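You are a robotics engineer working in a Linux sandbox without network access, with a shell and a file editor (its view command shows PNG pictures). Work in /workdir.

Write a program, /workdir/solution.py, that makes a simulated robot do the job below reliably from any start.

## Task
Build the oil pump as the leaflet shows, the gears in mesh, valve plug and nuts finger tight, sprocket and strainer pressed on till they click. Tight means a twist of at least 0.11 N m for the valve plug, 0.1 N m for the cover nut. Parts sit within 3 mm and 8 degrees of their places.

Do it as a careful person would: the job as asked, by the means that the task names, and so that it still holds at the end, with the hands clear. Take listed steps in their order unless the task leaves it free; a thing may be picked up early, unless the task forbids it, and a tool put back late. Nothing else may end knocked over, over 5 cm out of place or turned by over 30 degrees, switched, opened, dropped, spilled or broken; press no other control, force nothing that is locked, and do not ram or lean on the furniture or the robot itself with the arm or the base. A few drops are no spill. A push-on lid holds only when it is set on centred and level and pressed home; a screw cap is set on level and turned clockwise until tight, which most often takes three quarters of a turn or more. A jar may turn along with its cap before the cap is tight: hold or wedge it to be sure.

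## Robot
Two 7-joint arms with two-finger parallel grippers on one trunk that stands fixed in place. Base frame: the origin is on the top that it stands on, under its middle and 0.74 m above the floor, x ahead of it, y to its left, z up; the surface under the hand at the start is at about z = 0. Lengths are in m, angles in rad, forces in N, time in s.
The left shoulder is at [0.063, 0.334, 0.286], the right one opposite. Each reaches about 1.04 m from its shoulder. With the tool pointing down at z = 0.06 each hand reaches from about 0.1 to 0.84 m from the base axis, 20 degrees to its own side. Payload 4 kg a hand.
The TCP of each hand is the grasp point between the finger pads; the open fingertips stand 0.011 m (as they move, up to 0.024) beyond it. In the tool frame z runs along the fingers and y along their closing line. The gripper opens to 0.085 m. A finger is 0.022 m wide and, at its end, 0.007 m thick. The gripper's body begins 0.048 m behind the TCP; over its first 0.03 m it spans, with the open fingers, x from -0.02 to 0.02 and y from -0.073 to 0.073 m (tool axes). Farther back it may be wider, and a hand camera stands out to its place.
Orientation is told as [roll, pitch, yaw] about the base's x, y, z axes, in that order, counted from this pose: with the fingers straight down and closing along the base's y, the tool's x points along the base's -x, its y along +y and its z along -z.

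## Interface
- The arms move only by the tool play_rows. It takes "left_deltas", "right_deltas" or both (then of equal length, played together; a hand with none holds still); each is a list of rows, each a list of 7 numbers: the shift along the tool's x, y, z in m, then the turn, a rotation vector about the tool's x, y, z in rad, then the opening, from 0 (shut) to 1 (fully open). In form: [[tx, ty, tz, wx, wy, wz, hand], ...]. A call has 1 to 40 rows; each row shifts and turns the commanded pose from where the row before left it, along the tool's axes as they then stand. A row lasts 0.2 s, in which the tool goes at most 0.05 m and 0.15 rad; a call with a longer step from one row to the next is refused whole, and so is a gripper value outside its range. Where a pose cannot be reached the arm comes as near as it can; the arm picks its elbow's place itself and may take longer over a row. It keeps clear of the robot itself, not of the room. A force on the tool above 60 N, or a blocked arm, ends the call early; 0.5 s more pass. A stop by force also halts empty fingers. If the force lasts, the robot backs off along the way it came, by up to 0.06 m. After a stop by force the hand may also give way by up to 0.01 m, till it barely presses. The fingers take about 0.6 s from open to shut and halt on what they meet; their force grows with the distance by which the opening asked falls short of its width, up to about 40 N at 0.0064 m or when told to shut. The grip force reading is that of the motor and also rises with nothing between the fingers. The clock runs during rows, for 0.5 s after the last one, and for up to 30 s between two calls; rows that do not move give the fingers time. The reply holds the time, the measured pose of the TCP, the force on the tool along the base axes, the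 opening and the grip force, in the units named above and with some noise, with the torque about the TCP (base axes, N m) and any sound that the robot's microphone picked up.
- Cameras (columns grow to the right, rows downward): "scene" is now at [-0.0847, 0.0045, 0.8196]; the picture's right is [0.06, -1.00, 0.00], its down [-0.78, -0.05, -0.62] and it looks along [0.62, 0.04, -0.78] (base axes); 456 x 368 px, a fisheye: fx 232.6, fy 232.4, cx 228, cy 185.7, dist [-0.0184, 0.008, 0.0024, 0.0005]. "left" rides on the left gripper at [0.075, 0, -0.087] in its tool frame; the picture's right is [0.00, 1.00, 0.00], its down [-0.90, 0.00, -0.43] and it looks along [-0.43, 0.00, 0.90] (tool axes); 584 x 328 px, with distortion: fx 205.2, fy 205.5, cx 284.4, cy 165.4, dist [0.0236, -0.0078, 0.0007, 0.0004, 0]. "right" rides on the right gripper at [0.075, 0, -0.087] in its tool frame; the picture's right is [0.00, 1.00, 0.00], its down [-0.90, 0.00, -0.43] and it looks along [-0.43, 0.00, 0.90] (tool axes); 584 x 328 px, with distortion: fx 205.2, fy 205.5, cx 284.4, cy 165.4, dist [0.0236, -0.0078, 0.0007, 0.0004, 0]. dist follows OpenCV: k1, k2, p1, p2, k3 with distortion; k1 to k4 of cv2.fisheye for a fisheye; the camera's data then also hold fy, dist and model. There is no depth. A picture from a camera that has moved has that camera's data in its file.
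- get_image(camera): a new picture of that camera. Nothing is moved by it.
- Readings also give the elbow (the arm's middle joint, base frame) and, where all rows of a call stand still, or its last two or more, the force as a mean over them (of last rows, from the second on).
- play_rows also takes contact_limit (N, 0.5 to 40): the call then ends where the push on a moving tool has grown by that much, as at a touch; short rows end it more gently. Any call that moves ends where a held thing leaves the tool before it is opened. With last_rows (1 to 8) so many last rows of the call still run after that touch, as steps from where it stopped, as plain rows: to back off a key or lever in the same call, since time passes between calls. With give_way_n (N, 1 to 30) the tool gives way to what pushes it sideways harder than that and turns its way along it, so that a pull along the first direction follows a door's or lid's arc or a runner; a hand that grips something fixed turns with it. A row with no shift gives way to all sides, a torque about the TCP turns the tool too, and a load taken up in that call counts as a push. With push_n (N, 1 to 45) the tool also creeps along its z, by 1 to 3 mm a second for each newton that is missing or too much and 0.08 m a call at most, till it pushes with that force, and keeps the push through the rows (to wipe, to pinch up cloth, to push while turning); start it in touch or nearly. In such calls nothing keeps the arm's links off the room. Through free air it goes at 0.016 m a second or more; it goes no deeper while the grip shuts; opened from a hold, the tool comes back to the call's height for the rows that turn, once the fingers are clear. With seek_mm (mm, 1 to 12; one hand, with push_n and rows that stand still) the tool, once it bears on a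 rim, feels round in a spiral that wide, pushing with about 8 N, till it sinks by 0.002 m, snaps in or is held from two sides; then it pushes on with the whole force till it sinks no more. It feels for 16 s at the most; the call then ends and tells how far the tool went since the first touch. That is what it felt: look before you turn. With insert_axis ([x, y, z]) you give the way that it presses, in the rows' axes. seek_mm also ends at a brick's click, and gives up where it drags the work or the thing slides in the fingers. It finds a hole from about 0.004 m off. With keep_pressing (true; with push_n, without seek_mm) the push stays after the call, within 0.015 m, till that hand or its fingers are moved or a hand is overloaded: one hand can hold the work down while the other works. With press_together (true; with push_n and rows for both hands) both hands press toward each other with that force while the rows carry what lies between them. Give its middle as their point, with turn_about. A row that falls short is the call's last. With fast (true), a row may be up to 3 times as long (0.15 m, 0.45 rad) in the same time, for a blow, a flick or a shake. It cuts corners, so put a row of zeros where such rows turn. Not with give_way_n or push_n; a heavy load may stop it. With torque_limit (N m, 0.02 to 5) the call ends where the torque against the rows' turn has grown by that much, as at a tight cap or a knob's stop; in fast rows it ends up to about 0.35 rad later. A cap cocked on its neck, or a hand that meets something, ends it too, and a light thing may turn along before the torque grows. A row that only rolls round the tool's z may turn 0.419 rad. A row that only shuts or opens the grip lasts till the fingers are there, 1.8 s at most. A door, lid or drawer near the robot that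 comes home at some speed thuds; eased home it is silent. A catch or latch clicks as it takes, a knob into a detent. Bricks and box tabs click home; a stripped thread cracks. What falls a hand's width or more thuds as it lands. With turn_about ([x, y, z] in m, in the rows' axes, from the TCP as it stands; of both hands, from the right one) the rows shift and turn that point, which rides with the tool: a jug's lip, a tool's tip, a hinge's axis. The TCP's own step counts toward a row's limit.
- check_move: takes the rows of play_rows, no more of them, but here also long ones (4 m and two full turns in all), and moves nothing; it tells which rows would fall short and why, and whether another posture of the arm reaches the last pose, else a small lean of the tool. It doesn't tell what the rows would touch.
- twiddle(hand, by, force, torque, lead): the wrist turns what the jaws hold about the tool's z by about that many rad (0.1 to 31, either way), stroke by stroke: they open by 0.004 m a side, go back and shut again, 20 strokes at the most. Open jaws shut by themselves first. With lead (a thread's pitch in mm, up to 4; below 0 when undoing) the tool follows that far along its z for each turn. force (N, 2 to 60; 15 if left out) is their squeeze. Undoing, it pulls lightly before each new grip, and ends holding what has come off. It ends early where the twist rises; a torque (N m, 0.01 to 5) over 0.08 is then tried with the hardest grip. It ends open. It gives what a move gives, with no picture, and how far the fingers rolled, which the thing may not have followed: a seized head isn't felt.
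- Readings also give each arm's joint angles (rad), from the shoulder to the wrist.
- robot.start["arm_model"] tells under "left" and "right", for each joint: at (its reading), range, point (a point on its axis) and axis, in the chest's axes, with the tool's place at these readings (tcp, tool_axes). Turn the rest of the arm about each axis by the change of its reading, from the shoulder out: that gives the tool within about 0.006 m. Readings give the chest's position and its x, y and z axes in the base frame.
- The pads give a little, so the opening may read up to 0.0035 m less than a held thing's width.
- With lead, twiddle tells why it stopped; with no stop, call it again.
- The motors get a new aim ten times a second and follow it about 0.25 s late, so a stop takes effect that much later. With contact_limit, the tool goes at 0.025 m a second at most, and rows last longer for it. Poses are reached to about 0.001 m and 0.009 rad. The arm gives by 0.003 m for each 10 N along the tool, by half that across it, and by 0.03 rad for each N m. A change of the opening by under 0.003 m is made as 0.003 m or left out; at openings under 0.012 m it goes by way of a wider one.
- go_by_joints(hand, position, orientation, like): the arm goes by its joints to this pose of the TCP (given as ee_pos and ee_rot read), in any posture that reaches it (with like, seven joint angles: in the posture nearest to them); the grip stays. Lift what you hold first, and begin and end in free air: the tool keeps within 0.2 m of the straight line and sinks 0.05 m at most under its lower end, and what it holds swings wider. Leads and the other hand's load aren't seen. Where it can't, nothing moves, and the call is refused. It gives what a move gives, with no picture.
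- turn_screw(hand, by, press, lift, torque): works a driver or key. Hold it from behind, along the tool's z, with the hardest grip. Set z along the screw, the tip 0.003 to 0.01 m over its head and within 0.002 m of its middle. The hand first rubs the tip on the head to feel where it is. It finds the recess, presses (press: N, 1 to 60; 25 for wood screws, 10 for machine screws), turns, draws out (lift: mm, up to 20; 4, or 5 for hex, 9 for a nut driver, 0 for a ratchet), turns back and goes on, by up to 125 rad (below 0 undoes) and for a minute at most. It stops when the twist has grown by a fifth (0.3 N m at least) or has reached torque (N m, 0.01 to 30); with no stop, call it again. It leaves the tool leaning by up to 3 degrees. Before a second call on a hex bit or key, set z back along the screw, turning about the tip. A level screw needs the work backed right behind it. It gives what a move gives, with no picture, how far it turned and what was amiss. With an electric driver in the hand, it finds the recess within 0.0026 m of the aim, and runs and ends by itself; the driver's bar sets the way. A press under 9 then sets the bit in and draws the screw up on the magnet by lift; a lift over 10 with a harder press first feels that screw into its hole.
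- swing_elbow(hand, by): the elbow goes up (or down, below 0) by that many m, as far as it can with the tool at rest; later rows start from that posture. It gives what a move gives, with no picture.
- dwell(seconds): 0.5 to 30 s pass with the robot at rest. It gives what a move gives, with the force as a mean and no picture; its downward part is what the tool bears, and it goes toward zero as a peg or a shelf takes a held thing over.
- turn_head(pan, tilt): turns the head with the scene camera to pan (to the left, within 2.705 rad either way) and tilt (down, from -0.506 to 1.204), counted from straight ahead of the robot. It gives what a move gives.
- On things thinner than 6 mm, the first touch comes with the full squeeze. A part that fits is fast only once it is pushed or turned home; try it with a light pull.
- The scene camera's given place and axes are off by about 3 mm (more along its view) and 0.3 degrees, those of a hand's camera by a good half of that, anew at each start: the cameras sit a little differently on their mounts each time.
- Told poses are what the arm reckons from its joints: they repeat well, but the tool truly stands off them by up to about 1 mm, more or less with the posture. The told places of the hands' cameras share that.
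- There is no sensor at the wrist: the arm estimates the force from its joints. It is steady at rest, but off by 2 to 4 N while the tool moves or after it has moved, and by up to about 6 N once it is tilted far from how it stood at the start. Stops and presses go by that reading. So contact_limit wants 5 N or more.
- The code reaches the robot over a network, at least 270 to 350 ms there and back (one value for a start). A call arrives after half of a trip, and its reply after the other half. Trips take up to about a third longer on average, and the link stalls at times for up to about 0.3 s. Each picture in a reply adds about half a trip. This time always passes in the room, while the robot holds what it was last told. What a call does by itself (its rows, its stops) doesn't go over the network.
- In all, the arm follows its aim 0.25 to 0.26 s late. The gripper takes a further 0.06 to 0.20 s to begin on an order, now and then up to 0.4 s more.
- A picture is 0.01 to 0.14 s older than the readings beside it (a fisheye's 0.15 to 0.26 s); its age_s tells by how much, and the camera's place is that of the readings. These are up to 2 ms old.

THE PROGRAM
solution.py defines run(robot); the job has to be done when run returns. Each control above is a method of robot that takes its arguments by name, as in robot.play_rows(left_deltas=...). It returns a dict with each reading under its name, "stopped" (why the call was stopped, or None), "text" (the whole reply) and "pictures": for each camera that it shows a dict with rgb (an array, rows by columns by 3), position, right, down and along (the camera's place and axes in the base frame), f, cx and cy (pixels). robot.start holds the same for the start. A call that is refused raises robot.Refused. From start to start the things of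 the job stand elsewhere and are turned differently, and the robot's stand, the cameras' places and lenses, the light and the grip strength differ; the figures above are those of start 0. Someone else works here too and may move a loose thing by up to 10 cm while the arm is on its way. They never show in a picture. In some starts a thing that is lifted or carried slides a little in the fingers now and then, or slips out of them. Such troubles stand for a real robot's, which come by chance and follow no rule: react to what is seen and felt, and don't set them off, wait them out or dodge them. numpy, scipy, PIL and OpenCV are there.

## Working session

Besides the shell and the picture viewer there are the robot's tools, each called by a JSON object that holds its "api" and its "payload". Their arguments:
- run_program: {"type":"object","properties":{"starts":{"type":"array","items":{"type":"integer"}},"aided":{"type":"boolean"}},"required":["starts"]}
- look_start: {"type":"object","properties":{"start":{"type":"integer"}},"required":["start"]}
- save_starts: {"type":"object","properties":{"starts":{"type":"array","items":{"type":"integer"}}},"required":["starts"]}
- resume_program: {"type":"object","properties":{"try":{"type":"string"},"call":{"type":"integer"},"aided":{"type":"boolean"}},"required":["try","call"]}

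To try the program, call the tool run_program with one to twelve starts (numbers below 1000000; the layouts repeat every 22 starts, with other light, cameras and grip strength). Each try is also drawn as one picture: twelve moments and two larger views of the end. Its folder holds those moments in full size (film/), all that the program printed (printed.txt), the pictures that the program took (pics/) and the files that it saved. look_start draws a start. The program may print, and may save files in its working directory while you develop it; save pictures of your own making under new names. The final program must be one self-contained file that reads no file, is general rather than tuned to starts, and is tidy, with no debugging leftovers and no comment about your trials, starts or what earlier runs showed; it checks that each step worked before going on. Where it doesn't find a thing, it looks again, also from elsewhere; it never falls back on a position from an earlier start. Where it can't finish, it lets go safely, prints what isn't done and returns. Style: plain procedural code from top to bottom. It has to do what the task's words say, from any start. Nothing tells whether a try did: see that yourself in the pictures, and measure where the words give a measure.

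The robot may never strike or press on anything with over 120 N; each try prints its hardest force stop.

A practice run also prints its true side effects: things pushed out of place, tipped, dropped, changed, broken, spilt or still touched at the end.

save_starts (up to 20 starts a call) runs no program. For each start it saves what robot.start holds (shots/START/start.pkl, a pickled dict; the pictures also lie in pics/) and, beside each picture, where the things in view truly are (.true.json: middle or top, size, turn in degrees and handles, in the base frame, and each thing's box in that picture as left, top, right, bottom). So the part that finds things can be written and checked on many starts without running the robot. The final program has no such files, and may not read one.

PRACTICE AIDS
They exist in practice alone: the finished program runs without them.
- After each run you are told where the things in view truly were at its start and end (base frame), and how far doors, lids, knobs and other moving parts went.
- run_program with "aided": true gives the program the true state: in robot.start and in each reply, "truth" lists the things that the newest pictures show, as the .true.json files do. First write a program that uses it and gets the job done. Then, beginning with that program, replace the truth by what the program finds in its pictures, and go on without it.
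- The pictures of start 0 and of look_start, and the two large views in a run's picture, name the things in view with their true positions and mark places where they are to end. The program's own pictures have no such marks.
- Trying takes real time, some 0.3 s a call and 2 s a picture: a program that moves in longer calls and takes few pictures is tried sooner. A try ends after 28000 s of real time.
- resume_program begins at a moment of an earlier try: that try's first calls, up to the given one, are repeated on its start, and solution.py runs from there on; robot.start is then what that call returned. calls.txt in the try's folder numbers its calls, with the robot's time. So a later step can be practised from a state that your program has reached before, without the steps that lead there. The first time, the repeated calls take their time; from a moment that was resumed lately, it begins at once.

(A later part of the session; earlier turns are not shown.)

```bash
cd /workdir; cat src/50_grasp.py src/20_models.py
```

```text
# ---------------------------------------------------------------- planning grips

# Ways to hold a part (mm): the point on it between the pads, its width there, how far the fingertips reach past
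# that point, the turns about the part's axis at which the pads bear, and a penalty.
HOLDS = {
    'spindle': [((0, 0, 39), 11.8, 5, every(15), 0), ((0, 0, 28), 11.8, 5, every(15), 0.5)],
    'idler gear': [((0, 0, 19), 35.8, 5, every(20, 10), 0), ((0, 0, 12), 35.8, 5, every(20, 10), 0.5)],
    'drive gear': [((0, 0, 60), 11.8, 10, every(15), 0), ((0, 0, 28), 35.8, 6, every(20, 10), 1)],
    'piston': [((0, 0, 15), 13.8, 4, every(15), 0), ((0, 0, 17.5), 13.8, 3, every(15), 0.5)],
    'spring': [((0, 0, 18), 12.6, 6, every(15), 0)],
    'plug': [((0, 0, 16), 18.5, 4.5, every(60), 0), ((0, 0, 9.2), 22.5, 3, every(15), 1)],
    'gasket': [((x, 0, 1), 80, past, every(180), abs(x) / 40 + 0.4 * (6 - past)) for x in (0, -8, 8, -16, 16) for past in (6, 4, -0.5)],
    'cover': [((x, 0, 5), 79.5, 3, every(180), abs(x) / 20) for x in (0, -12, 12)] + [((-AXLE, 0, 17.5), 26, 3.5, every(15), 0.8)],
    'nut': [((0, 0, 6.5), 13, 3.5, every(60), 0), ((0, 0, 7), 14, 3, every(15), 0.6), ((0, 0, 1), 17, 3, every(15), 1)],
    'sprocket': [((0, 0, 14), 23.8, 5.5, every(15), 0), ((0, 0, 4.7), 49, 3, every(22.5), 1.5)],
    'strainer': [((0, 0, 52.5), 47.8, 7, every(10), 0), ((0, 0, 25), 17.4, 4, every(15), 1.5)],
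}
PAD_SPOTS = ((3, 0), (3, 6), (3, -6), (2.5, 7.5), (2.5, -7.5))
LEADS = {'plug': 1.5, 'nut': 1.25}
SQUAT = ('idler gear', 'gasket', 'cover', 'nut', 'sprocket')
STRAINER_REST = 1.24


def grip_styles(kind, leans):
    """Tool poses in the part's frame, the cheapest first: for each hold, lean and place on the pads, one for each turn."""
    styles = []
    for point, width, past, spins, penalty in HOLDS[kind]:
        for lean in leans:
            for reach, across in [(past, 0)] + [corner for corner in PAD_SPOTS if corner[0] <= past and corner != (past, 0) and kind != 'gasket']:
                grips = (shift(np.array(point) / 1000) @ about_z(spins) @ about_y(lean) @ DOWNWARD
                         @ shift([across / 1000, 0, reach / 1000 - fingertip(width / 1000)]))
                styles.append(dict(grips=grips, width=width / 1000, round=len(spins) >= 24 and not any(point[:2]),
                                   cost=penalty + 0.1 * (past - reach) + 0.1 * abs(across) + 1.5 * abs(lean)))
    return sorted(styles, key=lambda style: style['cost'])


def pick_options(thing, style, points):
    """Tool poses for one style of grip on a thing where it lies, with the opening to come in with and the room left."""
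    level = np.arctan2(thing['pose'][2, 1], thing['pose'][2, 0]) if style['round'] else 0
    tools = thing['pose'] @ about_z(level) @ style['grips']
    gaps = np.minimum(style['width'] + np.array([0.014, 0.007, 0.0045]), FULL_GAP)
    rooms = np.full((3, len(tools)), -1.0)
    steep = tools[:, 2, 2] < -0.45
    own = gripper_boxes(style['width'] + 0.003, gaps[0])
    if steep.any() and room_to_points(style['grips'][:1], own, model_of(thing['kind'])['hull'])[0] > -0.001:
        rooms[:, steep] = [np.minimum(room_at(tools[steep], style['width'], gap, points), most) for gap, most in zip(gaps, (1, 0.003, 0.0012))]
    return tools, gaps[rooms.argmax(0)], rooms.max(0)


def release_room(tools, width, points):
    return room_at(shift(0.003 * UP) @ tools, width, min(width + 0.008, FULL_GAP), points)


def plan_direct(thing, goals):
    """The cheapest grip by which one arm can both take a thing and bring it to one of the goals, or None."""
    here = points_of(others_than(thing), middle_of(thing), 0.3)
    there = points_of(others_than(thing), goals[0, :3, 3], 0.2, 0.025)
    styles = grip_styles(thing['kind'], (0, 0.2, -0.2, 0.4, -0.4, 0.6, -0.6, 0.8, -0.8))
    best = dict(cost=np.inf)
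    for style in styles[:1] if thing['kind'] in LEADS else styles:
        if style['cost'] + 0.3 > best['cost']:
            break
        tools, gaps, rooms = pick_options(thing, style, here)
        if rooms.max() <= 0:
            continue
        alike = model_of(thing['kind'])['fold'] > 2
        ends = (goals @ style['grips'][0] if alike else goals[:, None] @ style['grips']).reshape(-1, 4, 4)
        end_rooms = release_room(ends, style['width'], there)
        for hand in HANDS:
            placing = price(hand, ends, end_rooms).reshape(len(goals), -1).min(0)
            costs = price(hand, tools, rooms) + placing + style['cost'] + 0.3 * bot['parked'][hand]
            k = costs.argmin()
            if costs[k] < best['cost']:
                best = dict(style, cost=costs[k], hand=hand, pose=thing['pose'], grip=inverse(thing['pose']) @ tools[k], gap=gaps[k])
    return best if best['cost'] < np.inf else None


def free_spots(thing):
    """Places on the mat with room around them that both arms reach, the best first."""
    x, y = np.meshgrid(np.arange(bench['low'][0] + 0.1, of_kind('leaflet')[0]['pose'][0, 3] - 0.1, 0.01),
                       np.arange(bench['low'][1] + 0.1, bench['high'][1] - 0.12, 0.01))
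    places = np.c_[x.ravel(), y.ravel()]
    points = points_of(others_than(thing), np.zeros(2), 2)
    room = cKDTree(points[points[:, 2] < 0.03, :2]).query(places)[0] - model_of(thing['kind'])['size'] / 2
    reach = np.array([np.linalg.norm(places - SHOULDERS[hand][:2], axis=1) for hand in HANDS])
    worth = np.minimum(room, 0.06) - 0.5 * np.maximum(0.27 - reach.min(0), 0) - 0.1 * np.maximum(reach.max(0) - 0.62, 0)
    worth -= 0.02 * np.abs(reach[0] - reach[1]) + (room < 0)
    chosen = []
    for k in np.argsort(-worth):
        if all(np.linalg.norm(places[k] - other) > 0.1 for other in chosen):
            chosen.append(places[k])
            if len(chosen) == 4:
                return np.c_[chosen, np.zeros(4)]


def raising_price(thing, poses, points):
    """What it costs to reach the top end of a part that lies in these poses, as is needed to stand it up."""
    tops = spot(poses, model_of(thing['kind'])['height'] * UP) * [1, 1, 0] + 0.03 * UP
    tools = shift(tops) @ about_z(np.arctan2(poses[:, 1, 2], poses[:, 0, 2])) @ about_y(0.8) @ DOWNWARD
    room = room_at(tools, 0.01, 0.05, points)
    return np.minimum(np.min([price(hand, tools, room) for hand in HANDS], 0), 3)


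def plan_set_down(hand, thing, in_hand, width, places, on_side):
    """The cheapest pose in which a thing held like this can be left on the mat, and its cost."""
    kind, grip = thing['kind'], inverse(in_hand)
    angles = [STRAINER_REST] if kind == 'strainer' else [np.pi / 2] if on_side else np.arange(5) * 0.25 if kind in SQUAT else [0]
    best = None, np.inf
    for angle in angles:
        pose = min((turned(sign * angle * unit(grip[:3, 1] * [1, 1, 0])) for sign in (1, -1)), key=lambda option: (option @ grip)[2, 2])
        foot = carry(pose, model_of(kind)['hull'])[:, 2].min()
        drop = max(0.0015 - room_to_bench(pose @ grip, gripper_boxes(width, min(width + 0.008, FULL_GAP)))[0] + foot, 0.0)
        penalty = 150 * drop + 3 * (angle - angles[0]) + 1 + (pose @ grip)[2, 2]
        if (pose @ grip)[2, 2] > -0.45 or drop > (0.016 if kind in SQUAT or on_side else 0.002):
            continue
        pose = shift((drop - foot) * UP - spot(pose, model_of(kind)['middle']) * [1, 1, 0]) @ pose
        for rank, place in enumerate(places):
            if penalty + 0.15 * rank + 0.2 < best[1]:
                options, points = shift(place) @ about_z(every(20)) @ pose, points_of(others_than(thing), place, 0.3)
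                costs = price(hand, options @ grip, release_room(options @ grip, width, points))
                costs += 2 * raising_price(thing, options, points) if angle > 1.1 else 0
                best = min(best, (options[costs.argmin()], costs.min() + penalty + 0.15 * rank), key=lambda option: option[1])
    return best


def plan_shift(thing, ignored=None):
    """The cheapest grip by which a thing can be moved to a free place and stood up there, or else laid down; or None."""
    here = points_of(others_than(thing, ignored), middle_of(thing), 0.3)
    places, poses, picks = free_spots(thing), [thing['pose']], []
    if thing['kind'] in TWO_FACED and abs(thing['pose'][2, 2]) < 0.5:
        poses.append(other_way_up(thing['kind'], thing['pose']))
    for pose, style in itertools.product(poses, grip_styles(thing['kind'], np.arange(-10, 11) * 0.25)):
        tools, gaps, rooms = pick_options(dict(thing, pose=pose), style, here)
        for hand in HANDS if rooms.max() > 0 else ():
            costs = price(hand, tools, rooms) + style['cost'] + 1 + tools[:, 2, 2] + 0.3 * bot['parked'][hand]
            k = costs.argmin()
            picks.append(dict(style, cost=costs[k], hand=hand, pose=pose, grip=inverse(pose) @ tools[k], gap=gaps[k]))
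    picks = sorted((pick for pick in picks if pick['cost'] < np.inf), key=lambda option: option['cost'])
    for on_side in (False, True):
        best, tried = dict(cost=np.inf), 0
        for pick in picks:
            if pick['cost'] + 0.2 < best['cost'] and tried < 8:
                cost = pick['cost'] + plan_set_down(pick['hand'], thing, inverse(pick['grip']), pick['width'], places, on_side)[1]
                best, tried = dict(pick, cost=cost) if cost < best['cost'] else best, tried + (cost < np.inf)
        if best['cost'] < np.inf:
            return best
    return None


def plan_drag(thing):
    """How a fingertip can be set on a thing's top, and the shift that draws it into the open; or None."""
    hull = carry(thing['pose'], model_of(thing['kind'])['hull'])
    top = np.r_[hull[hull[:, 2] > hull[:, 2].max() - 0.002, :2].mean(0), hull[:, 2].max()]
    points = points_of(others_than(thing), top, 0.25, top[2] - 0.02)
    tree = cKDTree(points[points[:, 2] > hull[:, 2].min() + 0.002])
    way = max(0.022 * about_z(every(15))[:, :3, 0], key=lambda way: sum(np.log(tree.query(hull + k * way)[0].min()) for k in (0.2, 0.4, 0.7, 1)))
    touches = [(0, x) for x in (0, 0.005, -0.005, 0.009, -0.009)] + [(side * lean, side * 0.011) for lean in (0.25, 0.5) for side in (1, -1)]
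    best = dict(cost=np.inf)
    for gap in (0, 0.025, 0.045, 0.07):
        tips = np.array([about_y(lean) @ DOWNWARD @ shift([x, side * (gap / 2 + y), -fingertip(gap)])
                         for lean, x in touches for side in (1, -1) for y in (0.001, 0.005)])
        tools = (shift(top) @ about_z(every(15))[:, None] @ tips).reshape(-1, 4, 4)
        room = np.ones(len(tools))
        for share in (0, 0.5, 1):
            room[room > 0] = np.minimum(room[room > 0], room_at(shift(share * way) @ tools[room > 0], gap, gap, points))
        for hand in HANDS:
            costs = price(hand, tools, room) + 1 + tools[:, 2, 2] + 0.3 * bot['parked'][hand]
            if costs.min() < best['cost']:
                best = dict(cost=costs.min(), hand=hand, tool=tools[costs.argmin()], gap=gap, way=way)
    return best if best['cost'] < np.inf else None


def neighbours_of(thing):
    """The loose parts close to a thing, the nearest first."""
    tree = cKDTree(carry(thing['pose'], model_of(thing['kind'])['hull']))
    others = [other for other in others_than(thing) if other['kind'] in HOLDS and not other['fixed']]
    gaps = [tree.query(carry(other['pose'], model_of(other['kind'])['hull']))[0].min() for other in others]
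    return [others[k] for k in np.argsort(gaps) if gaps[k] < 0.05]


def load_on(thing):
    """A loose part that would be lifted along with a thing, or None."""
    return next((other for other in neighbours_of(thing) if middle_of(other)[2] > middle_of(thing)[2] - 0.01 and
                 max(overlap(thing['kind'], shift(height * UP) @ thing['pose'], [other]) for height in np.arange(1, 8) * 0.004) > 0.015), None)


def filled(model, grid, points):
    cell = ((points - model['corner']) / model['cell']).astype(np.int32)
    return grid[tuple(np.clip(cell[..., i], 0, grid.shape[i] - 1) for i in range(3))]


def solid_edges(piece, spacing):
    """Samples along a solid's rims and upright edges, with the normals of the two faces that meet there."""
    top = np.c_[piece['outline'], np.full(len(piece['outline']), piece['high'])] / 1000
    low = np.c_[piece['outline'] * piece['foot'], np.full(len(top), piece['low'])] / 1000
    ahead = np.roll(top, -1, 0) - top
    side = unit(np.cross(ahead, top - low)) * (1 if piece['colour'] else -1)
    length = np.linalg.norm(ahead, axis=1)
    run = np.r_[0, np.cumsum(length)]
    s = np.arange(spacing / 2, run[-1], spacing)
    i = np.searchsorted(run, s) - 1
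    share = ((s - run[i]) / length[i])[:, None]
    rows = []
    for rim, cap in ((low, -UP), (top, UP)):
        points = rim[i] + share * (np.roll(rim, -1, 0) - rim)[i]
        rows.append(np.stack([points, unit(ahead)[i], side[i], np.tile(cap, (len(i), 1))], 1))
    height = (piece['high'] - piece['low']) / 1000
    for z in np.arange(spacing / 2, height, spacing) / height:
        rows.append(np.stack([low + z * (top - low), unit(top - low), side, np.roll(side, 1, 0)], 1))
    return np.concatenate(rows)


@functools.cache
def model_of(kind):
    """Voxels, surface points and edge samples of a kind of thing, in its own frame (m)."""
    fold, pieces = SHAPES[kind]
    reach = np.concatenate([p['outline'] for p in pieces])
    low = np.r_[reach.min(0), min(p['low'] for p in pieces)] / 1000
    high = np.r_[reach.max(0), max(p['high'] for p in pieces)] / 1000
    size = np.linalg.norm(high - low)
    cell = 0.0005 if size < 0.14 else 0.001
    corner = low - 3 * cell
    grid = np.zeros(np.round((high - corner) / cell).astype(int)[[2, 0, 1]] + 3, np.uint8)
    for piece in pieces:
        paint = list(LOOKS).index(piece['colour'])
        z0, z1 = (round((piece[end] / 1000 - corner[2]) / cell) for end in ('low', 'high'))
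        for z in range(z0, z1):
            scale = 1 + (piece['foot'] - 1) * (z1 - z - 0.5) / (z1 - z0)
            outline = ((piece['outline'] * scale / 1000 - corner[:2]) / cell - 0.5)[:, ::-1]
            cv2.fillPoly(grid[z], [np.round(outline * 16).astype(np.int32)], paint, shift=4)
    body = grid.transpose(1, 2, 0) > 0
    core = ndimage.binary_erosion(body)
    model = dict(kind=kind, fold=fold, corner=corner, cell=cell, size=size, middle=(low + high) / 2, height=high[2],
                 core=core, body=body, outlines={})
    edges = [solid_edges(p, np.clip(size / 60, 0.0007, 0.002)) for p in pieces]
    owner = np.concatenate([np.full(len(e), k) for k, e in enumerate(edges)])
    edges = np.concatenate(edges)
    point, tangent, first, second = edges.transpose(1, 0, 2)
    blunt = (first * second).sum(1) > 0.9
    wings = [np.where(blunt[:, None], first, np.cross(tangent, first)), np.cross(tangent, second)]
    quarters = np.stack([a * wings[0] + b * wings[1] for a in (-1, 1) for b in (-1, 1)], 1)
    inside = filled(model, body, point[:, None] + 1.6 * cell * quarters)
    count = inside.sum(1)
    outward = (quarters * np.where(inside, -1, 1)[..., None]).sum(1)
    for normal in (first, second):
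        normal *= np.sign((normal * outward).sum(1))[:, None]
    real = np.where(blunt, count == 2, count % 2 == 1)
    model['edges'], model['owner'], model['hollow'] = edges[real], owner[real], count[real] == 3
    skin = (np.argwhere(body & ~core) + 0.5) * cell + corner
    outer_first = skin[np.argsort(-np.linalg.norm(skin - model['middle'], axis=1))]
    for name, points, spacing in (('skin', skin, 2 * cell), ('hull', outer_first, 0.003)):
        model[name] = points[np.unique(np.floor((points - corner) / spacing) @ [1, 1e3, 1e6], return_index=True)[1]]
    paints = filled(model, grid.transpose(1, 2, 0), model['skin'])
    model['skins'] = {list(LOOKS)[paint]: model['skin'][paints == paint] for paint in np.unique(paints)}
    bulk = (2 * np.argwhere(body[::2, ::2, ::2]) + 0.5) * cell + corner
    model['balance'], model['bulk'] = bulk.mean(0), bulk[np.random.default_rng(0).integers(len(bulk), size=400)]
    return model


def in_sight(model, points, eye):
    steps = np.arange(3 * model['cell'], min(model['size'], 0.13), 1.7 * model['cell'])
    rays = points[:, None] + unit(eye - points)[:, None] * steps[:, None]
    return ~filled(model, model['core'], rays).any(1)


def visible_edges(model, eye, count):
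    """So many edge samples seen from eye: rows of point, tangent, weight and sample number."""
    point, tangent, first, second = model['edges'].transpose(1, 0, 2)
    facing = [((eye - point) * normal).sum(1) > 0 for normal in (first, second)]
    contour = (facing[0] != facing[1]) & ~model['hollow']
    crease = facing[0] & facing[1] & ((first * second).sum(1) < 0.6)
    length = np.linalg.norm(np.cross(tangent, unit(eye - point)), axis=1)
    keep = np.flatnonzero((contour | crease) & (length > 0.15))
    keep = keep[np.random.default_rng(0).permutation(len(keep))[:3 * count]]
    keep = np.resize(np.r_[keep[in_sight(model, point[keep], eye)], keep[:1]], count)
    weight = np.where(contour[keep], 1.0, 0.6) * length[keep]
    return np.c_[point[keep], tangent[keep], weight, keep].astype(np.float32)


def outlines_for(model, eyes, count):
    """Edge samples for many eye positions; those for like directions are worked out once."""
    pitch = 2 * np.pi / model['fold']
    spin = np.round(np.arctan2(eyes[:, 1], eyes[:, 0]) / pitch) * pitch
    spin = about_z(spin)[:, :3, :3].astype(np.float32)
    offset = np.einsum('hij,hi->hj', spin, eyes) - model['middle']
    fine = 6 if count < 100 else 16
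    keys = np.c_[np.round(unit(offset) * fine), np.round(np.log(np.linalg.norm(offset, axis=1)) * fine / 4)].astype(int)
    rows = []
    for key in map(tuple, keys.tolist()):
        if (key, count) not in model['outlines']:
            eye = model['middle'] + unit(np.array(key[:3], float)) * np.exp(key[3] * 4 / fine)
            model['outlines'][key, count] = visible_edges(model, eye, count)
        rows.append(model['outlines'][key, count])
    rows = np.array(rows)
    back = spin.transpose(0, 2, 1)
    return rows[..., :3] @ back, rows[..., 3:6] @ back, rows[..., 6]
```

```bash
cd /workdir; cat src/30_vision.py src/35_find.py
```

```text
# ---------------------------------------------------------------- pictures and fits

DIRECTIONS = 8

# Each colour against the mat's: the logarithms of red over green, blue over green and green, and their spreads.
COLOURS = {
    'mat': ((0.0, 0.0, -0.1), (0.05, 0.05, 0.45)),
    'grey': ((0.29, 0.17, 0.0), (0.07, 0.06, 0.6)),
    'black': ((0.27, 0.19, -1.15), (0.1, 0.1, 0.4)),
    'plate': ((0.08, 0.46, -0.45), (0.07, 0.07, 0.4)),
    'blue': ((-0.08, 0.78, -0.9), (0.1, 0.18, 0.55)),
    'wood': ((0.57, -0.25, -0.05), (0.07, 0.08, 0.45)),
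    'brass': ((0.32, -0.4, -0.2), (0.1, 0.28, 0.5)),
    'red': ((1.2, -0.08, -0.65), (0.17, 0.08, 0.35)),
}
LABELS = list(COLOURS) + ['dim', 'unknown']


def label_colours(rgb):
    """Each pixel's place in LABELS. Mirroring steel shows as a dim patch of the ground's own colour."""
    soft = cv2.GaussianBlur(rgb, (0, 0), 0.7) + 12
    green = (soft[..., 1] > 1.08 * soft[..., 0]) & (soft[..., 1] > 1.1 * soft[..., 2])
    if green.sum() > 3000:
        bot['mat'] = np.median(soft[green], 0)
    level = np.log(soft / bot['mat'])
    tone = level - level[..., 1:2] * np.float32([1, 0, 1])
    labels = np.argmin([(((tone[..., [0, 2, 1]] - np.float32(mean)) / np.float32(spread)) ** 2).sum(-1) + 2 * np.log(spread).sum()
                        for mean, spread in COLOURS.values()], 0).astype(np.uint8)
    ground = (labels == LABELS.index('mat')) | (labels == LABELS.index('plate'))
    labels[ground & (soft[..., 1] < 0.82 * cv2.medianBlur(soft[..., 1].clip(0, 255).astype(np.uint8), 41))] = LABELS.index('dim')
    return labels


def prepare(picture, hand, gap):
    """A picture without its distortion, with its edge points and, for each direction, the nearest of them."""
    f, centre = picture['f'], np.array([picture['cx'], picture['cy']])
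    height, width = picture['rgb'].shape[:2]
    lens = np.array([[f, 0, centre[0]], [0, picture['fy'], centre[1]], [0, 0, 1]])
    ideal = np.array([[f, 0, centre[0]], [0, f, centre[1]], [0, 0, 1]])
    maps = cv2.initUndistortRectifyMap(lens, np.array(picture['dist'], float), None, ideal, (width, height), cv2.CV_32FC1)
    rgb = cv2.remap(picture['rgb'].astype(np.float32), *maps, cv2.INTER_CUBIC, borderMode=cv2.BORDER_REPLICATE).clip(0, 255)
    soft = cv2.GaussianBlur(rgb, (0, 0), 0.6)
    gx, gy = (cv2.Scharr(soft, -1, *d, scale=1 / 32) for d in ((1, 0), (0, 1)))
    xx, yy, xy = (gx * gx).sum(2), (gy * gy).sum(2), (gx * gy).sum(2)
    angle = 0.5 * np.arctan2(2 * xy, xx - yy)
    steep = np.sqrt(np.hypot(xx - yy, 2 * xy))
    nx, ny = np.cos(angle), np.sin(angle)
    u, v = np.meshgrid(np.arange(width, dtype=np.float32), np.arange(height, dtype=np.float32))
    before, after = (cv2.remap(steep, u + s * nx, v + s * ny, cv2.INTER_LINEAR) for s in (-1, 1))
    floor = 2.5 * np.median(steep) + 0.012 * soft.mean(2)
    ridge = (steep > before) & (steep >= after) & (steep > floor)
    offset = 0.5 * (after - before)[ridge] / (2 * steep - before - after)[ridge]
    strength = 1 - (floor / steep.clip(1e-6))[ridge] ** 2 * 0.8
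    points = np.c_[u[ridge] + offset * nx[ridge], v[ridge] + offset * ny[ridge], strength]
    nearest = np.zeros((DIRECTIONS, height, width), np.uint16)
    for k in range(DIRECTIONS):
        chosen = ridge & (np.cos(2 * (angle - k * np.pi / DIRECTIONS)) > np.cos(0.8))
        labels = cv2.distanceTransformWithLabels((~chosen).astype(np.uint8), cv2.DIST_L2, 5, labelType=cv2.DIST_LABEL_PIXEL)[1]
        nearest[k] = np.r_[0, np.flatnonzero(chosen[ridge])][labels]
    axes = Rotation.from_matrix(np.array([picture['right'], picture['down'], picture['along']], float).T)
    told = shift(picture['position'] - np.mean(bot['bias'][hand], 0)) @ turned(axes.as_rotvec())
    view = dict(hand=hand, told=told, tool=told @ inverse(CAMERA), rgb=rgb.astype(np.uint8), f=f, centre=centre, labels=label_colours(rgb),
                points=points.astype(np.float32), nearest=nearest, fingers=np.full((height, width), 9, np.float16))
    mount_camera(view)
    for corners in box_corners(gripper_boxes(gap, gap)[:4]):
        for side in (1, -1):
            uv, depth = project(view, carry(view['tool'], corners * [1, side, 1]))
            mask = cv2.fillConvexPoly(np.zeros((height, width), np.uint8), cv2.convexHull(np.rint(uv).astype(np.int32)), 1)
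            view['fingers'][cv2.dilate(mask, np.ones((3, 3), np.uint8)) > 0] = 0
    view['fingers'][int(0.86 * height):] = 0
    view['depth'] = view['fingers']
    return view


def mount_camera(view):
    error = bot['mount'][view['hand']]
    pose = view['told'] @ shift(error[:3]) @ turned(error[3:])
    view['eye'], view['axes'] = pose[:3, 3], pose[:3, :3]


def project(view, points):
    """Pixels and depths of points in the base frame."""
    local = (points - view['eye']) @ view['axes']
    depth = np.maximum(local[..., 2], 0.01)
    return view['centre'] + view['f'] * local[..., :2] / depth[..., None], depth


def pixel_of(view, uv):
    height, width = view['fingers'].shape
    column, row = np.rint(uv[..., 0]), np.rint(uv[..., 1])
    inside = (column > 1) & (column < width - 2) & (row > 1) & (row < height - 2)
    return row.clip(0, height - 1).astype(np.int32), column.clip(0, width - 1).astype(np.int32), inside


def depth_of(view, pose, skin, cell):
    """How far a surface is from the camera at each pixel."""
    uv, depth = project(view, carry(pose, skin))
    row, column, inside = pixel_of(view, uv)
    image = np.full(view['fingers'].shape, 9, np.float32)
    np.minimum.at(image, (row[inside], column[inside]), depth[inside].astype(np.float32))
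    size = 5 if inside.any() and cell / np.median(depth[inside]) > 0.006 else 3
    return cv2.erode(image, np.ones((size, size), np.uint8))


def shows_as(material):
    return np.array([LOOKS[material].get(label, 0) for label in LABELS], np.float32)


def hide_behind(views, others):
    """Notes in each view what the fingers and these other things cover, and which colours they don't account for."""
    for view in views:
        view['depth'], view['fresh'] = view['fingers'].astype(np.float32), view['labels'].copy()
        rays = np.dstack([(np.indices(view['depth'].shape)[::-1].transpose(1, 2, 0) - view['centre']) / view['f'], np.ones(view['depth'].shape)]) @ view['axes'].T
        ground = view['eye'][:2] + rays[..., :2] * view['eye'][2] / np.maximum(-rays[..., 2:], 1e-3)
        known = ((ground < bench['low'] + 0.015) | (ground > bench['high'] - 0.015)).any(2) & (view['labels'] > 0)
        for other in others:
            model = model_of(other['kind'])
            for material, skin in model['skins'].items():
                depth = depth_of(view, other['pose'], skin, model['cell'])
                view['depth'] = np.minimum(view['depth'], depth)
                wide, slim = (morph(np.uint8(depth < 9), np.ones((5, 5), np.uint8)) > 0 for morph in (cv2.dilate, cv2.erode))
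                blends = ('dim', 'brass') if material in ('wood', 'red') else ('dim',)
                known |= wide & (shows_as(material) > 0.5)[view['labels']] | wide & ~slim & np.isin(LABELS, blends)[view['labels']]
        view['fresh'][known] = LABELS.index('unknown')


def match_edges(view, points, tangents, pivot):
    """For edge samples: the miss across the edge and the distance to the nearest like edge point (px), that point's
    strength, whether the sample can be seen, and how the miss changes as the thing shifts and turns about pivot."""
    axes = view['axes'].astype(np.float32)
    local = (points - view['eye'].astype(np.float32)) @ axes
    depth = np.maximum(local[..., 2:], 0.01)
    uv = view['centre'].astype(np.float32) + view['f'] * local[..., :2] / depth
    plane = np.cross(local, tangents @ axes)
    plane /= np.hypot(plane[..., :1], plane[..., 1:2]) + 1e-9
    row, column, inside = pixel_of(view, uv)
    direction = np.rint(np.arctan2(plane[..., 1], plane[..., 0]) * (DIRECTIONS / np.pi)).astype(np.int32) % DIRECTIONS
    found = view['points'][view['nearest'][direction, row, column]]
    gap = found[..., :2] - uv
    miss = gap[..., 0] * plane[..., 0] + gap[..., 1] * plane[..., 1]
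    along = np.abs(gap[..., 0] * plane[..., 1] - gap[..., 1] * plane[..., 0])
    distance = np.hypot(miss, np.maximum(along - 0.7, 0))
    seen = inside & (depth[..., 0] < view['depth'][row, column] + 0.005)
    push = (plane * (view['f'] / depth)) @ axes.T
    return miss, distance, found[..., 2], seen, np.concatenate([push, np.cross(points - pivot, push)], -1)


def fit_poses(model, views, poses, widths, count, free=np.eye(6)):
    """Moves many guessed poses onto the pictures' edges, with ever narrower catch widths (px), and scores them.
    The rows of free are the shifts and turns that are allowed."""
    ways = np.array([way * (3 / model['size'] if np.any(way[3:]) else 1) for way in free])
    samples = [outlines_for(model, spot(inverse(poses), view['eye']), count) for view in views]
    for step, width in enumerate(list(widths) + [widths[-1]]):
        pivots = spot(poses, model['middle'])
        normal, pull = np.zeros((len(poses), 6, 6)), np.zeros((len(poses), 6))
        got, possible = np.zeros(len(poses)), np.zeros(len(poses))
        single = poses.astype(np.float32)
        for view, (points, tangents, weight) in zip(views, samples):
            miss, distance, strength, seen, slope = match_edges(
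                view, carry(single, points), tangents @ single[:, :3, :3].swapaxes(1, 2), pivots[:, None].astype(np.float32))
            trust = weight * seen * strength / (1 + (distance / width) ** 2) ** 2
            got += trust.sum(1)
            possible += (weight * np.where(seen, 1, 0.1)).sum(1)
            weighted = slope * trust[..., None]
            normal += weighted.swapaxes(1, 2) @ slope
            pull += (weighted * miss[..., None]).sum(1)
        if step == len(widths):
            return poses, got / (possible + 1e-6)
        normal = ways @ normal @ ways.T
        damping = 0.004 * width * np.trace(normal, axis1=1, axis2=2) / len(ways) + 1.0
        move = 1.4 * np.linalg.solve(normal + damping[:, None, None] * np.eye(len(ways)), (pull @ ways.T)[..., None])[..., 0] @ ways
        poses = shift(pivots + move[:, :3]) @ turned(move[:, 3:]) @ shift(-pivots) @ poses


def calibrate(hand, pose, views):
    """Finds how a hand's camera truly sits on its mount, from views of the pump, which stands about at pose."""
    samples = [visible_edges(model_of('pump'), spot(inverse(pose), view['eye']), 1200) for view in views]
    firmness = np.r_[np.repeat([1 / 0.0015 ** 2, 2 / 0.003 ** 2], 3), 1e4, 1e4, 1 / 0.0007 ** 2, 10]
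    for width in (4, 3, 3, 2, 2, 1.5, 1.5, 1, 1, 1, 0.7, 0.7):
        normal, pull = np.diag(firmness), -firmness * np.r_[bot['mount'][hand], 0, 0, pose[2, 3], 0]
        for view, rows in zip(views, samples):
            mount_camera(view)
            points = carry(pose, rows[:, :3])
            miss, distance, strength, seen, slope = match_edges(view, points, rows[:, 3:6] @ pose[:3, :3].T, pose[:3, 3])
            trust = 0.3 * rows[:, 6] * seen * strength / (1 + (distance / width) ** 2) ** 2
            slope = np.c_[-slope[:, :3] @ view['axes'], -np.cross(points - view['eye'], slope[:, :3]) @ view['axes'], slope[:, [0, 1, 2, 5]]]
            normal += (slope * trust[:, None]).T @ slope
            pull += slope.T @ (trust * miss)
        move = np.linalg.solve(normal, pull)
        bot['mount'][hand] = bot['mount'][hand] + move[:6]
        pose = shift(move[6:9]) @ pose @ about_z(move[9])


# ---------------------------------------------------------------- finding things

LEANING = {'pump': (0,), 'gear block': (0,), 'valve block': (0,), 'rest': (0,), 'gasket': (0, 0.25, 0.5), 'cover': (0, 0.25, 0.5, np.pi),
           'spindle': (0, 0.4, 0.8, 1.2, 1.57), 'spring': (0, 0.4, 0.8, 1.2, 1.57), 'idler gear': (0, 0.4, 0.8, 1.2, 1.57),
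           'piston': (0, 0.4, 0.8, 1.2, 1.57)}
TWO_FACED = ('spindle', 'idler gear', 'spring', 'gasket')
LARGE_TO_SMALL = (('pump',), ('gasket', 'cover', 'gear block', 'valve block'), ('rest', 'strainer', 'sprocket', 'drive gear', 'idler gear'),
                  ('spindle', 'spring', 'plug', 'piston', 'nut'))
FLAT = np.eye(6)[[0, 1, 5]]
VOXEL = 0.004


@functools.cache
def colours_of(kind):
    """For each label, how surely this kind of thing shows it."""
    return np.max([shows_as(material) for material in model_of(kind)['skins']], 0)


@functools.cache
def attitudes(kind):
    """Poses in which a kind of thing may lie, with its middle over the origin and its lowest point on the mat."""
    model = model_of(kind)
    pitch = 2 * np.pi / model['fold']
    spins = np.linspace(0, pitch, max(1, round(pitch / (0.17 if model['size'] > 0.1 else 0.3))), endpoint=False)
    poses = []
    for tilt in LEANING.get(kind, (0, 0.4, 0.8, 1.2, 1.65, 2.1, np.pi)):
        for heading in np.linspace(0, 2 * np.pi, max(1, round(16 * np.sin(tilt))), endpoint=False):
            poses += list(about_z(heading) @ about_y(tilt) @ about_z(spins - heading) @ shift(-model['middle']))
    return np.array([shift(-carry(pose, model['hull'])[:, 2].min() * UP) @ pose for pose in poses])


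def views_on(views, place, count):
    """The nearest views in which a place is in the picture and mostly uncovered."""
    worth = []
    for view in views:
        uv, depth = project(view, place + 0.008 * np.r_[np.eye(3), -np.eye(3)[:2]])
        row, column, inside = pixel_of(view, uv)
        worth.append((inside & (depth < view['depth'][row, column] + 0.012)).mean() / np.linalg.norm(view['eye'] - place))
    return [views[k] for k in np.argsort(worth)[::-1][:count] if worth[k] > 0]


def behind_leaflet(points):
    local = carry(inverse(of_kind('leaflet')[0]['pose']), points)
    return (local[:, 2] < 0.003) & (np.abs(local[:, 1]) < 0.225)


def over_housing(points):
    pose = of_kind('pump')[0]['pose']
    return np.zeros(len(points), bool) if pose is None else (np.abs(carry(inverse(pose), points)[:, :2]) < [0.055, 0.045]).all(1)


def strange_voxels(views, low, high):
    """Voxels between two corners that show neither as mat nor as a known thing, with each label's share of the views."""
    shape = np.r_[np.ceil((high - low) / VOXEL).astype(int), 22]
    cells = np.indices(shape, np.int16).reshape(3, -1).T
    points = (cells + np.float32(0.5)) * VOXEL + np.float32([*low, 0])
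    keep = ~behind_leaflet(points) & ((cells[:, 2] < 13) | over_housing(points))
    cells, points, counts = cells[keep], points[keep], np.zeros((keep.sum(), len(LABELS)), np.uint8)
    for view in views:
        uv, depth = project(view, points)
        row, column, inside = pixel_of(view, uv)
        seen = np.flatnonzero(inside & (depth < np.minimum(view['depth'][row, column], 0.5)))
        counts[seen, view['fresh'][row[seen], column[seen]]] += 1
        keep = counts[:, 0] < 3 + 0.5 * counts[:, 1:-1].sum(1)
        cells, points, counts = cells[keep], points[keep], counts[keep]
    shares = counts / (counts[:, :-1].sum(1, keepdims=True) + np.float32(0.3) * counts[:, -1:] + 1)
    return dict(corner=np.r_[low, 0], cell=VOXEL, shape=shape, cells=cells, shares=shares)


def colour_share(kind, pose, views):
    """How much of a thing's outline in the views is filled by its own colours, unless other things account for them."""
    model = model_of(kind)
    own = every_pixel = 0
    for view in views:
        uv, depth = project(view, carry(pose, model['hull']))
        row, column, inside = pixel_of(view, uv)
        seen = inside & (depth < view['depth'][row, column] + 0.005)
        own += sum(weight * colours_of(kind)[view[name][row[seen], column[seen]]].sum() for name, weight in (('labels', 0.4), ('fresh', 0.6)))
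        every_pixel += seen.sum()
    return own / (every_pixel + 0.1 * len(model['hull']))


def bodies_near(kind, pose, others):
    middle = spot(pose, model_of(kind)['middle'])
    for other in others:
        model = model_of(other['kind'])
        if np.linalg.norm(spot(other['pose'], model['middle']) - middle) < (model['size'] + model_of(kind)['size']) / 2 + 0.01:
            yield model, inverse(other['pose'])


def overlap(kind, pose, others):
    """How much of a thing would lie inside the mat or other things."""
    points = carry(pose, model_of(kind)['bulk'])
    inside = (points[:, 2] < -0.002) | behind_leaflet(points)
    for model, back in bodies_near(kind, pose, others):
        inside |= filled(model, model['core'], carry(back, points))
    return inside.mean()


def footing(kind, pose, others):
    """How far a thing floats over what is under it, and whether another thing props it up."""
    points = carry(pose, model_of(kind)['hull'])
    drops = np.arange(-0.006, 0.02, 0.001)
    air, propped = points[:, 2].min(), False
    for model, back in bodies_near(kind, pose, others):
        touches = filled(model, model['body'], carry(back, points - drops[:, None, None] * UP)).sum(1)
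        air = min(air, drops[touches > 0.01 * len(points)].min(initial=1))
        raised = points[points[:, 2] > points[:, 2].min() + 0.004]
        propped |= filled(model, model['body'], carry(back, raised + 0.0025 * np.r_[np.eye(3)[:2], -np.eye(3)][:, None])).any()
    return air, propped


def rested(kind, pose, others):
    """The pose that a thing would topple into on level ground, set down on what is under it."""
    model = model_of(kind)
    angles = np.radians(np.arange(-90, 91))
    middle = spot(pose, model['middle'])
    poses = shift(middle) @ turned(np.outer(angles, unit(np.cross(UP, pose[:3, 2])))) @ shift(-middle) @ pose
    height = (poses[:, 2, :3] @ (model['balance'] - model['edges'][::5, 0]).T).max(1)
    lows = np.flatnonzero(height <= ndimage.minimum_filter1d(height, 21))
    pose = poses[lows[np.abs(angles[lows]).argmin()]]
    if abs(pose[2, 2]) > 0.995:
        pose = shift(middle) @ turned(np.cross(pose[:3, 2] * np.sign(pose[2, 2]), UP)) @ shift(-middle) @ pose
    return shift(-footing(kind, pose, others)[0] * UP) @ pose


def other_way_up(kind, pose):
    return pose @ shift(2 * model_of(kind)['middle']) @ about_y(np.pi) @ about_z(np.pi)


def judge(kind, poses, views, others):
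    """The likeliest pose near some guessed ones, with its score. Poses of plain rest are favoured."""
    model = model_of(kind)
    widths, count = (2.5, 2, 1.5, 1.5, 1, 1), 250
    poses, scores = fit_poses(model, views, poses, widths, count, FLAT if LEANING.get(kind) == (0,) else np.eye(6))
    options = [(score, pose, False) for score, pose in zip(scores, poses)]
    if LEANING.get(kind) != (0,):
        poses = poses[np.argsort(-scores)[:3]]
        upright = attitudes(kind)[attitudes(kind)[:, 2, 2] > 0.999] if model['size'] < 0.1 else np.zeros((0, 4, 4))
        upright = shift(spot(poses[0], model['middle']) - model['middle'][2] * UP) @ upright
        poses, scores = fit_poses(model, views, np.array([rested(kind, pose, others) for pose in (*poses, *upright)]), (3,) + widths, count, FLAT)
        options += [(score * (1.2 if model['size'] < 0.1 else 1.08), pose, True) for score, pose in zip(scores, poses)]
    best = dict(kind=kind, pose=poses[0], score=0)
    for score, pose, at_rest in sorted(options, key=lambda option: -option[0]):
        if kind in TWO_FACED and pose[2, 2] < 0:
            pose = other_way_up(kind, pose)
        score *= 1 - (0.12 if kind == 'piston' else 0.07) * tilt_of(pose)
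        if score > best['score']:
            floating, propped = footing(kind, pose, others)
            score *= min(1, 0.3 + colour_share(kind, pose, views)) * np.interp(overlap(kind, pose, others), (0.1, 0.4), (1, 0.3))
            if model['size'] < 0.1:
                score *= np.interp(floating, (0.002, 0.01), (1, 0.6)) * (1 if at_rest or propped else 0.85)
            best = dict(kind=kind, pose=pose, score=score) if score > best['score'] else best
    return best


def candidates(kind, views, voxels, count):
    """Fits a kind of thing at so many places where its colours gather."""
    model = model_of(kind)
    votes = np.zeros(voxels['shape'], np.float32)
    votes[tuple(voxels['cells'].T)] = voxels['shares'] @ colours_of(kind)
    votes = ndimage.gaussian_filter(votes, 0.6)
    width = np.ptp(model['hull'][:, 1])
    heat = ndimage.uniform_filter(votes, np.clip([width / VOXEL, width / VOXEL, model['height'] / VOXEL], 2, [99, 99, 5]).astype(int)).max(2)
    probes = model['hull'][np.random.default_rng(0).permutation(len(model['hull']))[:50]]
    probes = carry(attitudes(kind), probes)
    span = np.linspace(-1, 1, 9 if model['size'] > 0.2 else 7 if model['size'] > 0.1 else 5) * max(0.005, 0.25 * model['size'])
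    rows, columns = np.indices(heat.shape)
    found = []
    for _ in range(count):
        peak = np.unravel_index(heat.argmax(), heat.shape)
        if heat[peak] < 0.07:
            break
        heat[np.hypot(rows - peak[0], columns - peak[1]) * VOXEL < max(0.012, 0.3 * model['size'])] = 0
        place = voxels['corner'] + np.r_[np.add(peak, 0.5) * VOXEL, 0]
        levels = (0,) if LEANING.get(kind) == (0,) else (0, 0.009, 0.016) + (0.0285, 0.053, 0.063) * int(over_housing(place[None])[0])
        places = place + np.array([[x, y, z] for x in span for y in span for z in levels])
        fill = np.array([filled(voxels, votes, probes + foot).mean(1) for foot in places])
        chosen = np.argsort(-fill.ravel())[:20]
        chosen = np.r_[chosen, (fill.argmax(0) * len(probes) + np.arange(len(probes)))[np.argsort(-fill.max(0))[:100]]]
        poses = shift(places[chosen // len(probes)]) @ attitudes(kind)[chosen % len(probes)]
        near = views_on(views, spot(poses[0], model['middle']), 5)
        if near:
            widths = (8, 6, 5, 4, 3, 2) if model['size'] > 0.1 else (4, 3, 2.5, 2, 1.5)
            poses, scores = fit_poses(model, near, poses, widths, 90 if model['size'] > 0.1 else 60, FLAT if len(levels) == 1 else np.eye(6))
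            found.append(judge(kind, poses[np.argsort(-scores)[:10]], near, others_than()))
    return found


def find(kinds, views, low, high, guesses=(), enough=0.21):
    """Gives poses to missing things of these kinds that the views show between two corners, the surest first."""
    for group in LARGE_TO_SMALL:
        wanted = [thing for thing in of_kind(*group) if thing['pose'] is None and thing['kind'] in kinds]
        if not wanted:
            continue
        hide_behind(views, others_than())
        voxels = strange_voxels(views, np.maximum(low, bench['low']), np.minimum(high, bench['high']))
        count = int((2 * len(wanted) + 3) * np.clip(np.prod(np.subtract(high, low)) / 0.1, 0.6, 1))
        found = [guess for kind in dict.fromkeys(thing['kind'] for thing in wanted) for guess in candidates(kind, views, voxels, count)]
        for guess in sorted(found + list(guesses), key=lambda option: -option['score']):
            thing = next((thing for thing in wanted if thing['kind'] == guess['kind'] and thing['pose'] is None), None)
            if thing and guess['score'] > enough and overlap(guess['kind'], guess['pose'], others_than()) < 0.2:
                thing.update(guess)


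def find_leaflet(leaflet, views):
    """The leaflet leans on its stand at the bench's far side, facing the robot."""
    places = [[x, y, 0.134] for x in bench['high'][0] - np.arange(0.1, 0.24, 0.02) for y in np.mean([bench['low'], bench['high']], 0)[1] + np.arange(-0.16, 0.17, 0.02)]
    poses = (shift(places)[:, None] @ about_z(np.array([-0.06, 0.06])) @ about_y(-1.047)).reshape(-1, 4, 4)
    poses, scores = fit_poses(model_of('leaflet'), views, poses, (16, 12, 8, 6, 4, 3, 2), 90, FLAT)
    leaflet.update(pose=poses[scores.argmax()], score=scores.max())


def mat_corners(scene):
    """The near right and far left corners of the green mat in a picture of the head's fisheye camera."""
    places = np.stack(np.meshgrid(np.arange(-0.4, 1.0, 0.005), np.arange(-1.1, 1.1, 0.005), [0.0], indexing='ij'), -1)[:, :, 0]
    local = (places - scene['position']) @ np.array([scene['right'], scene['down'], scene['along']]).T
    radius = np.maximum(np.hypot(local[..., 0], local[..., 1]), 1e-9)
    angle = np.arctan2(radius, local[..., 2])
    scale = angle * np.polyval([*scene['dist'][::-1], 1], angle ** 2) / radius
    maps = (np.float32(scene[c] + scene[f] * scale * local[..., k]) for k, (c, f) in enumerate((('cx', 'f'), ('cy', 'fy'))))
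    red, green, blue = cv2.remap(scene['rgb'], *maps, cv2.INTER_LINEAR).astype(float).transpose(2, 0, 1)
    regions, _ = ndimage.label(ndimage.binary_opening((green > 1.12 * red) & (green > 1.08 * blue) & (green > 25), np.ones((3, 3))))
    sizes = np.bincount(regions.ravel())
    mat = places[(regions > 0) & (sizes[regions] > 400), :2]
    if len(mat) < 4000:
        raise Stuck("the bench's mat isn't in sight")
    return np.percentile(mat, [0.3, 99.7], axis=0)
```

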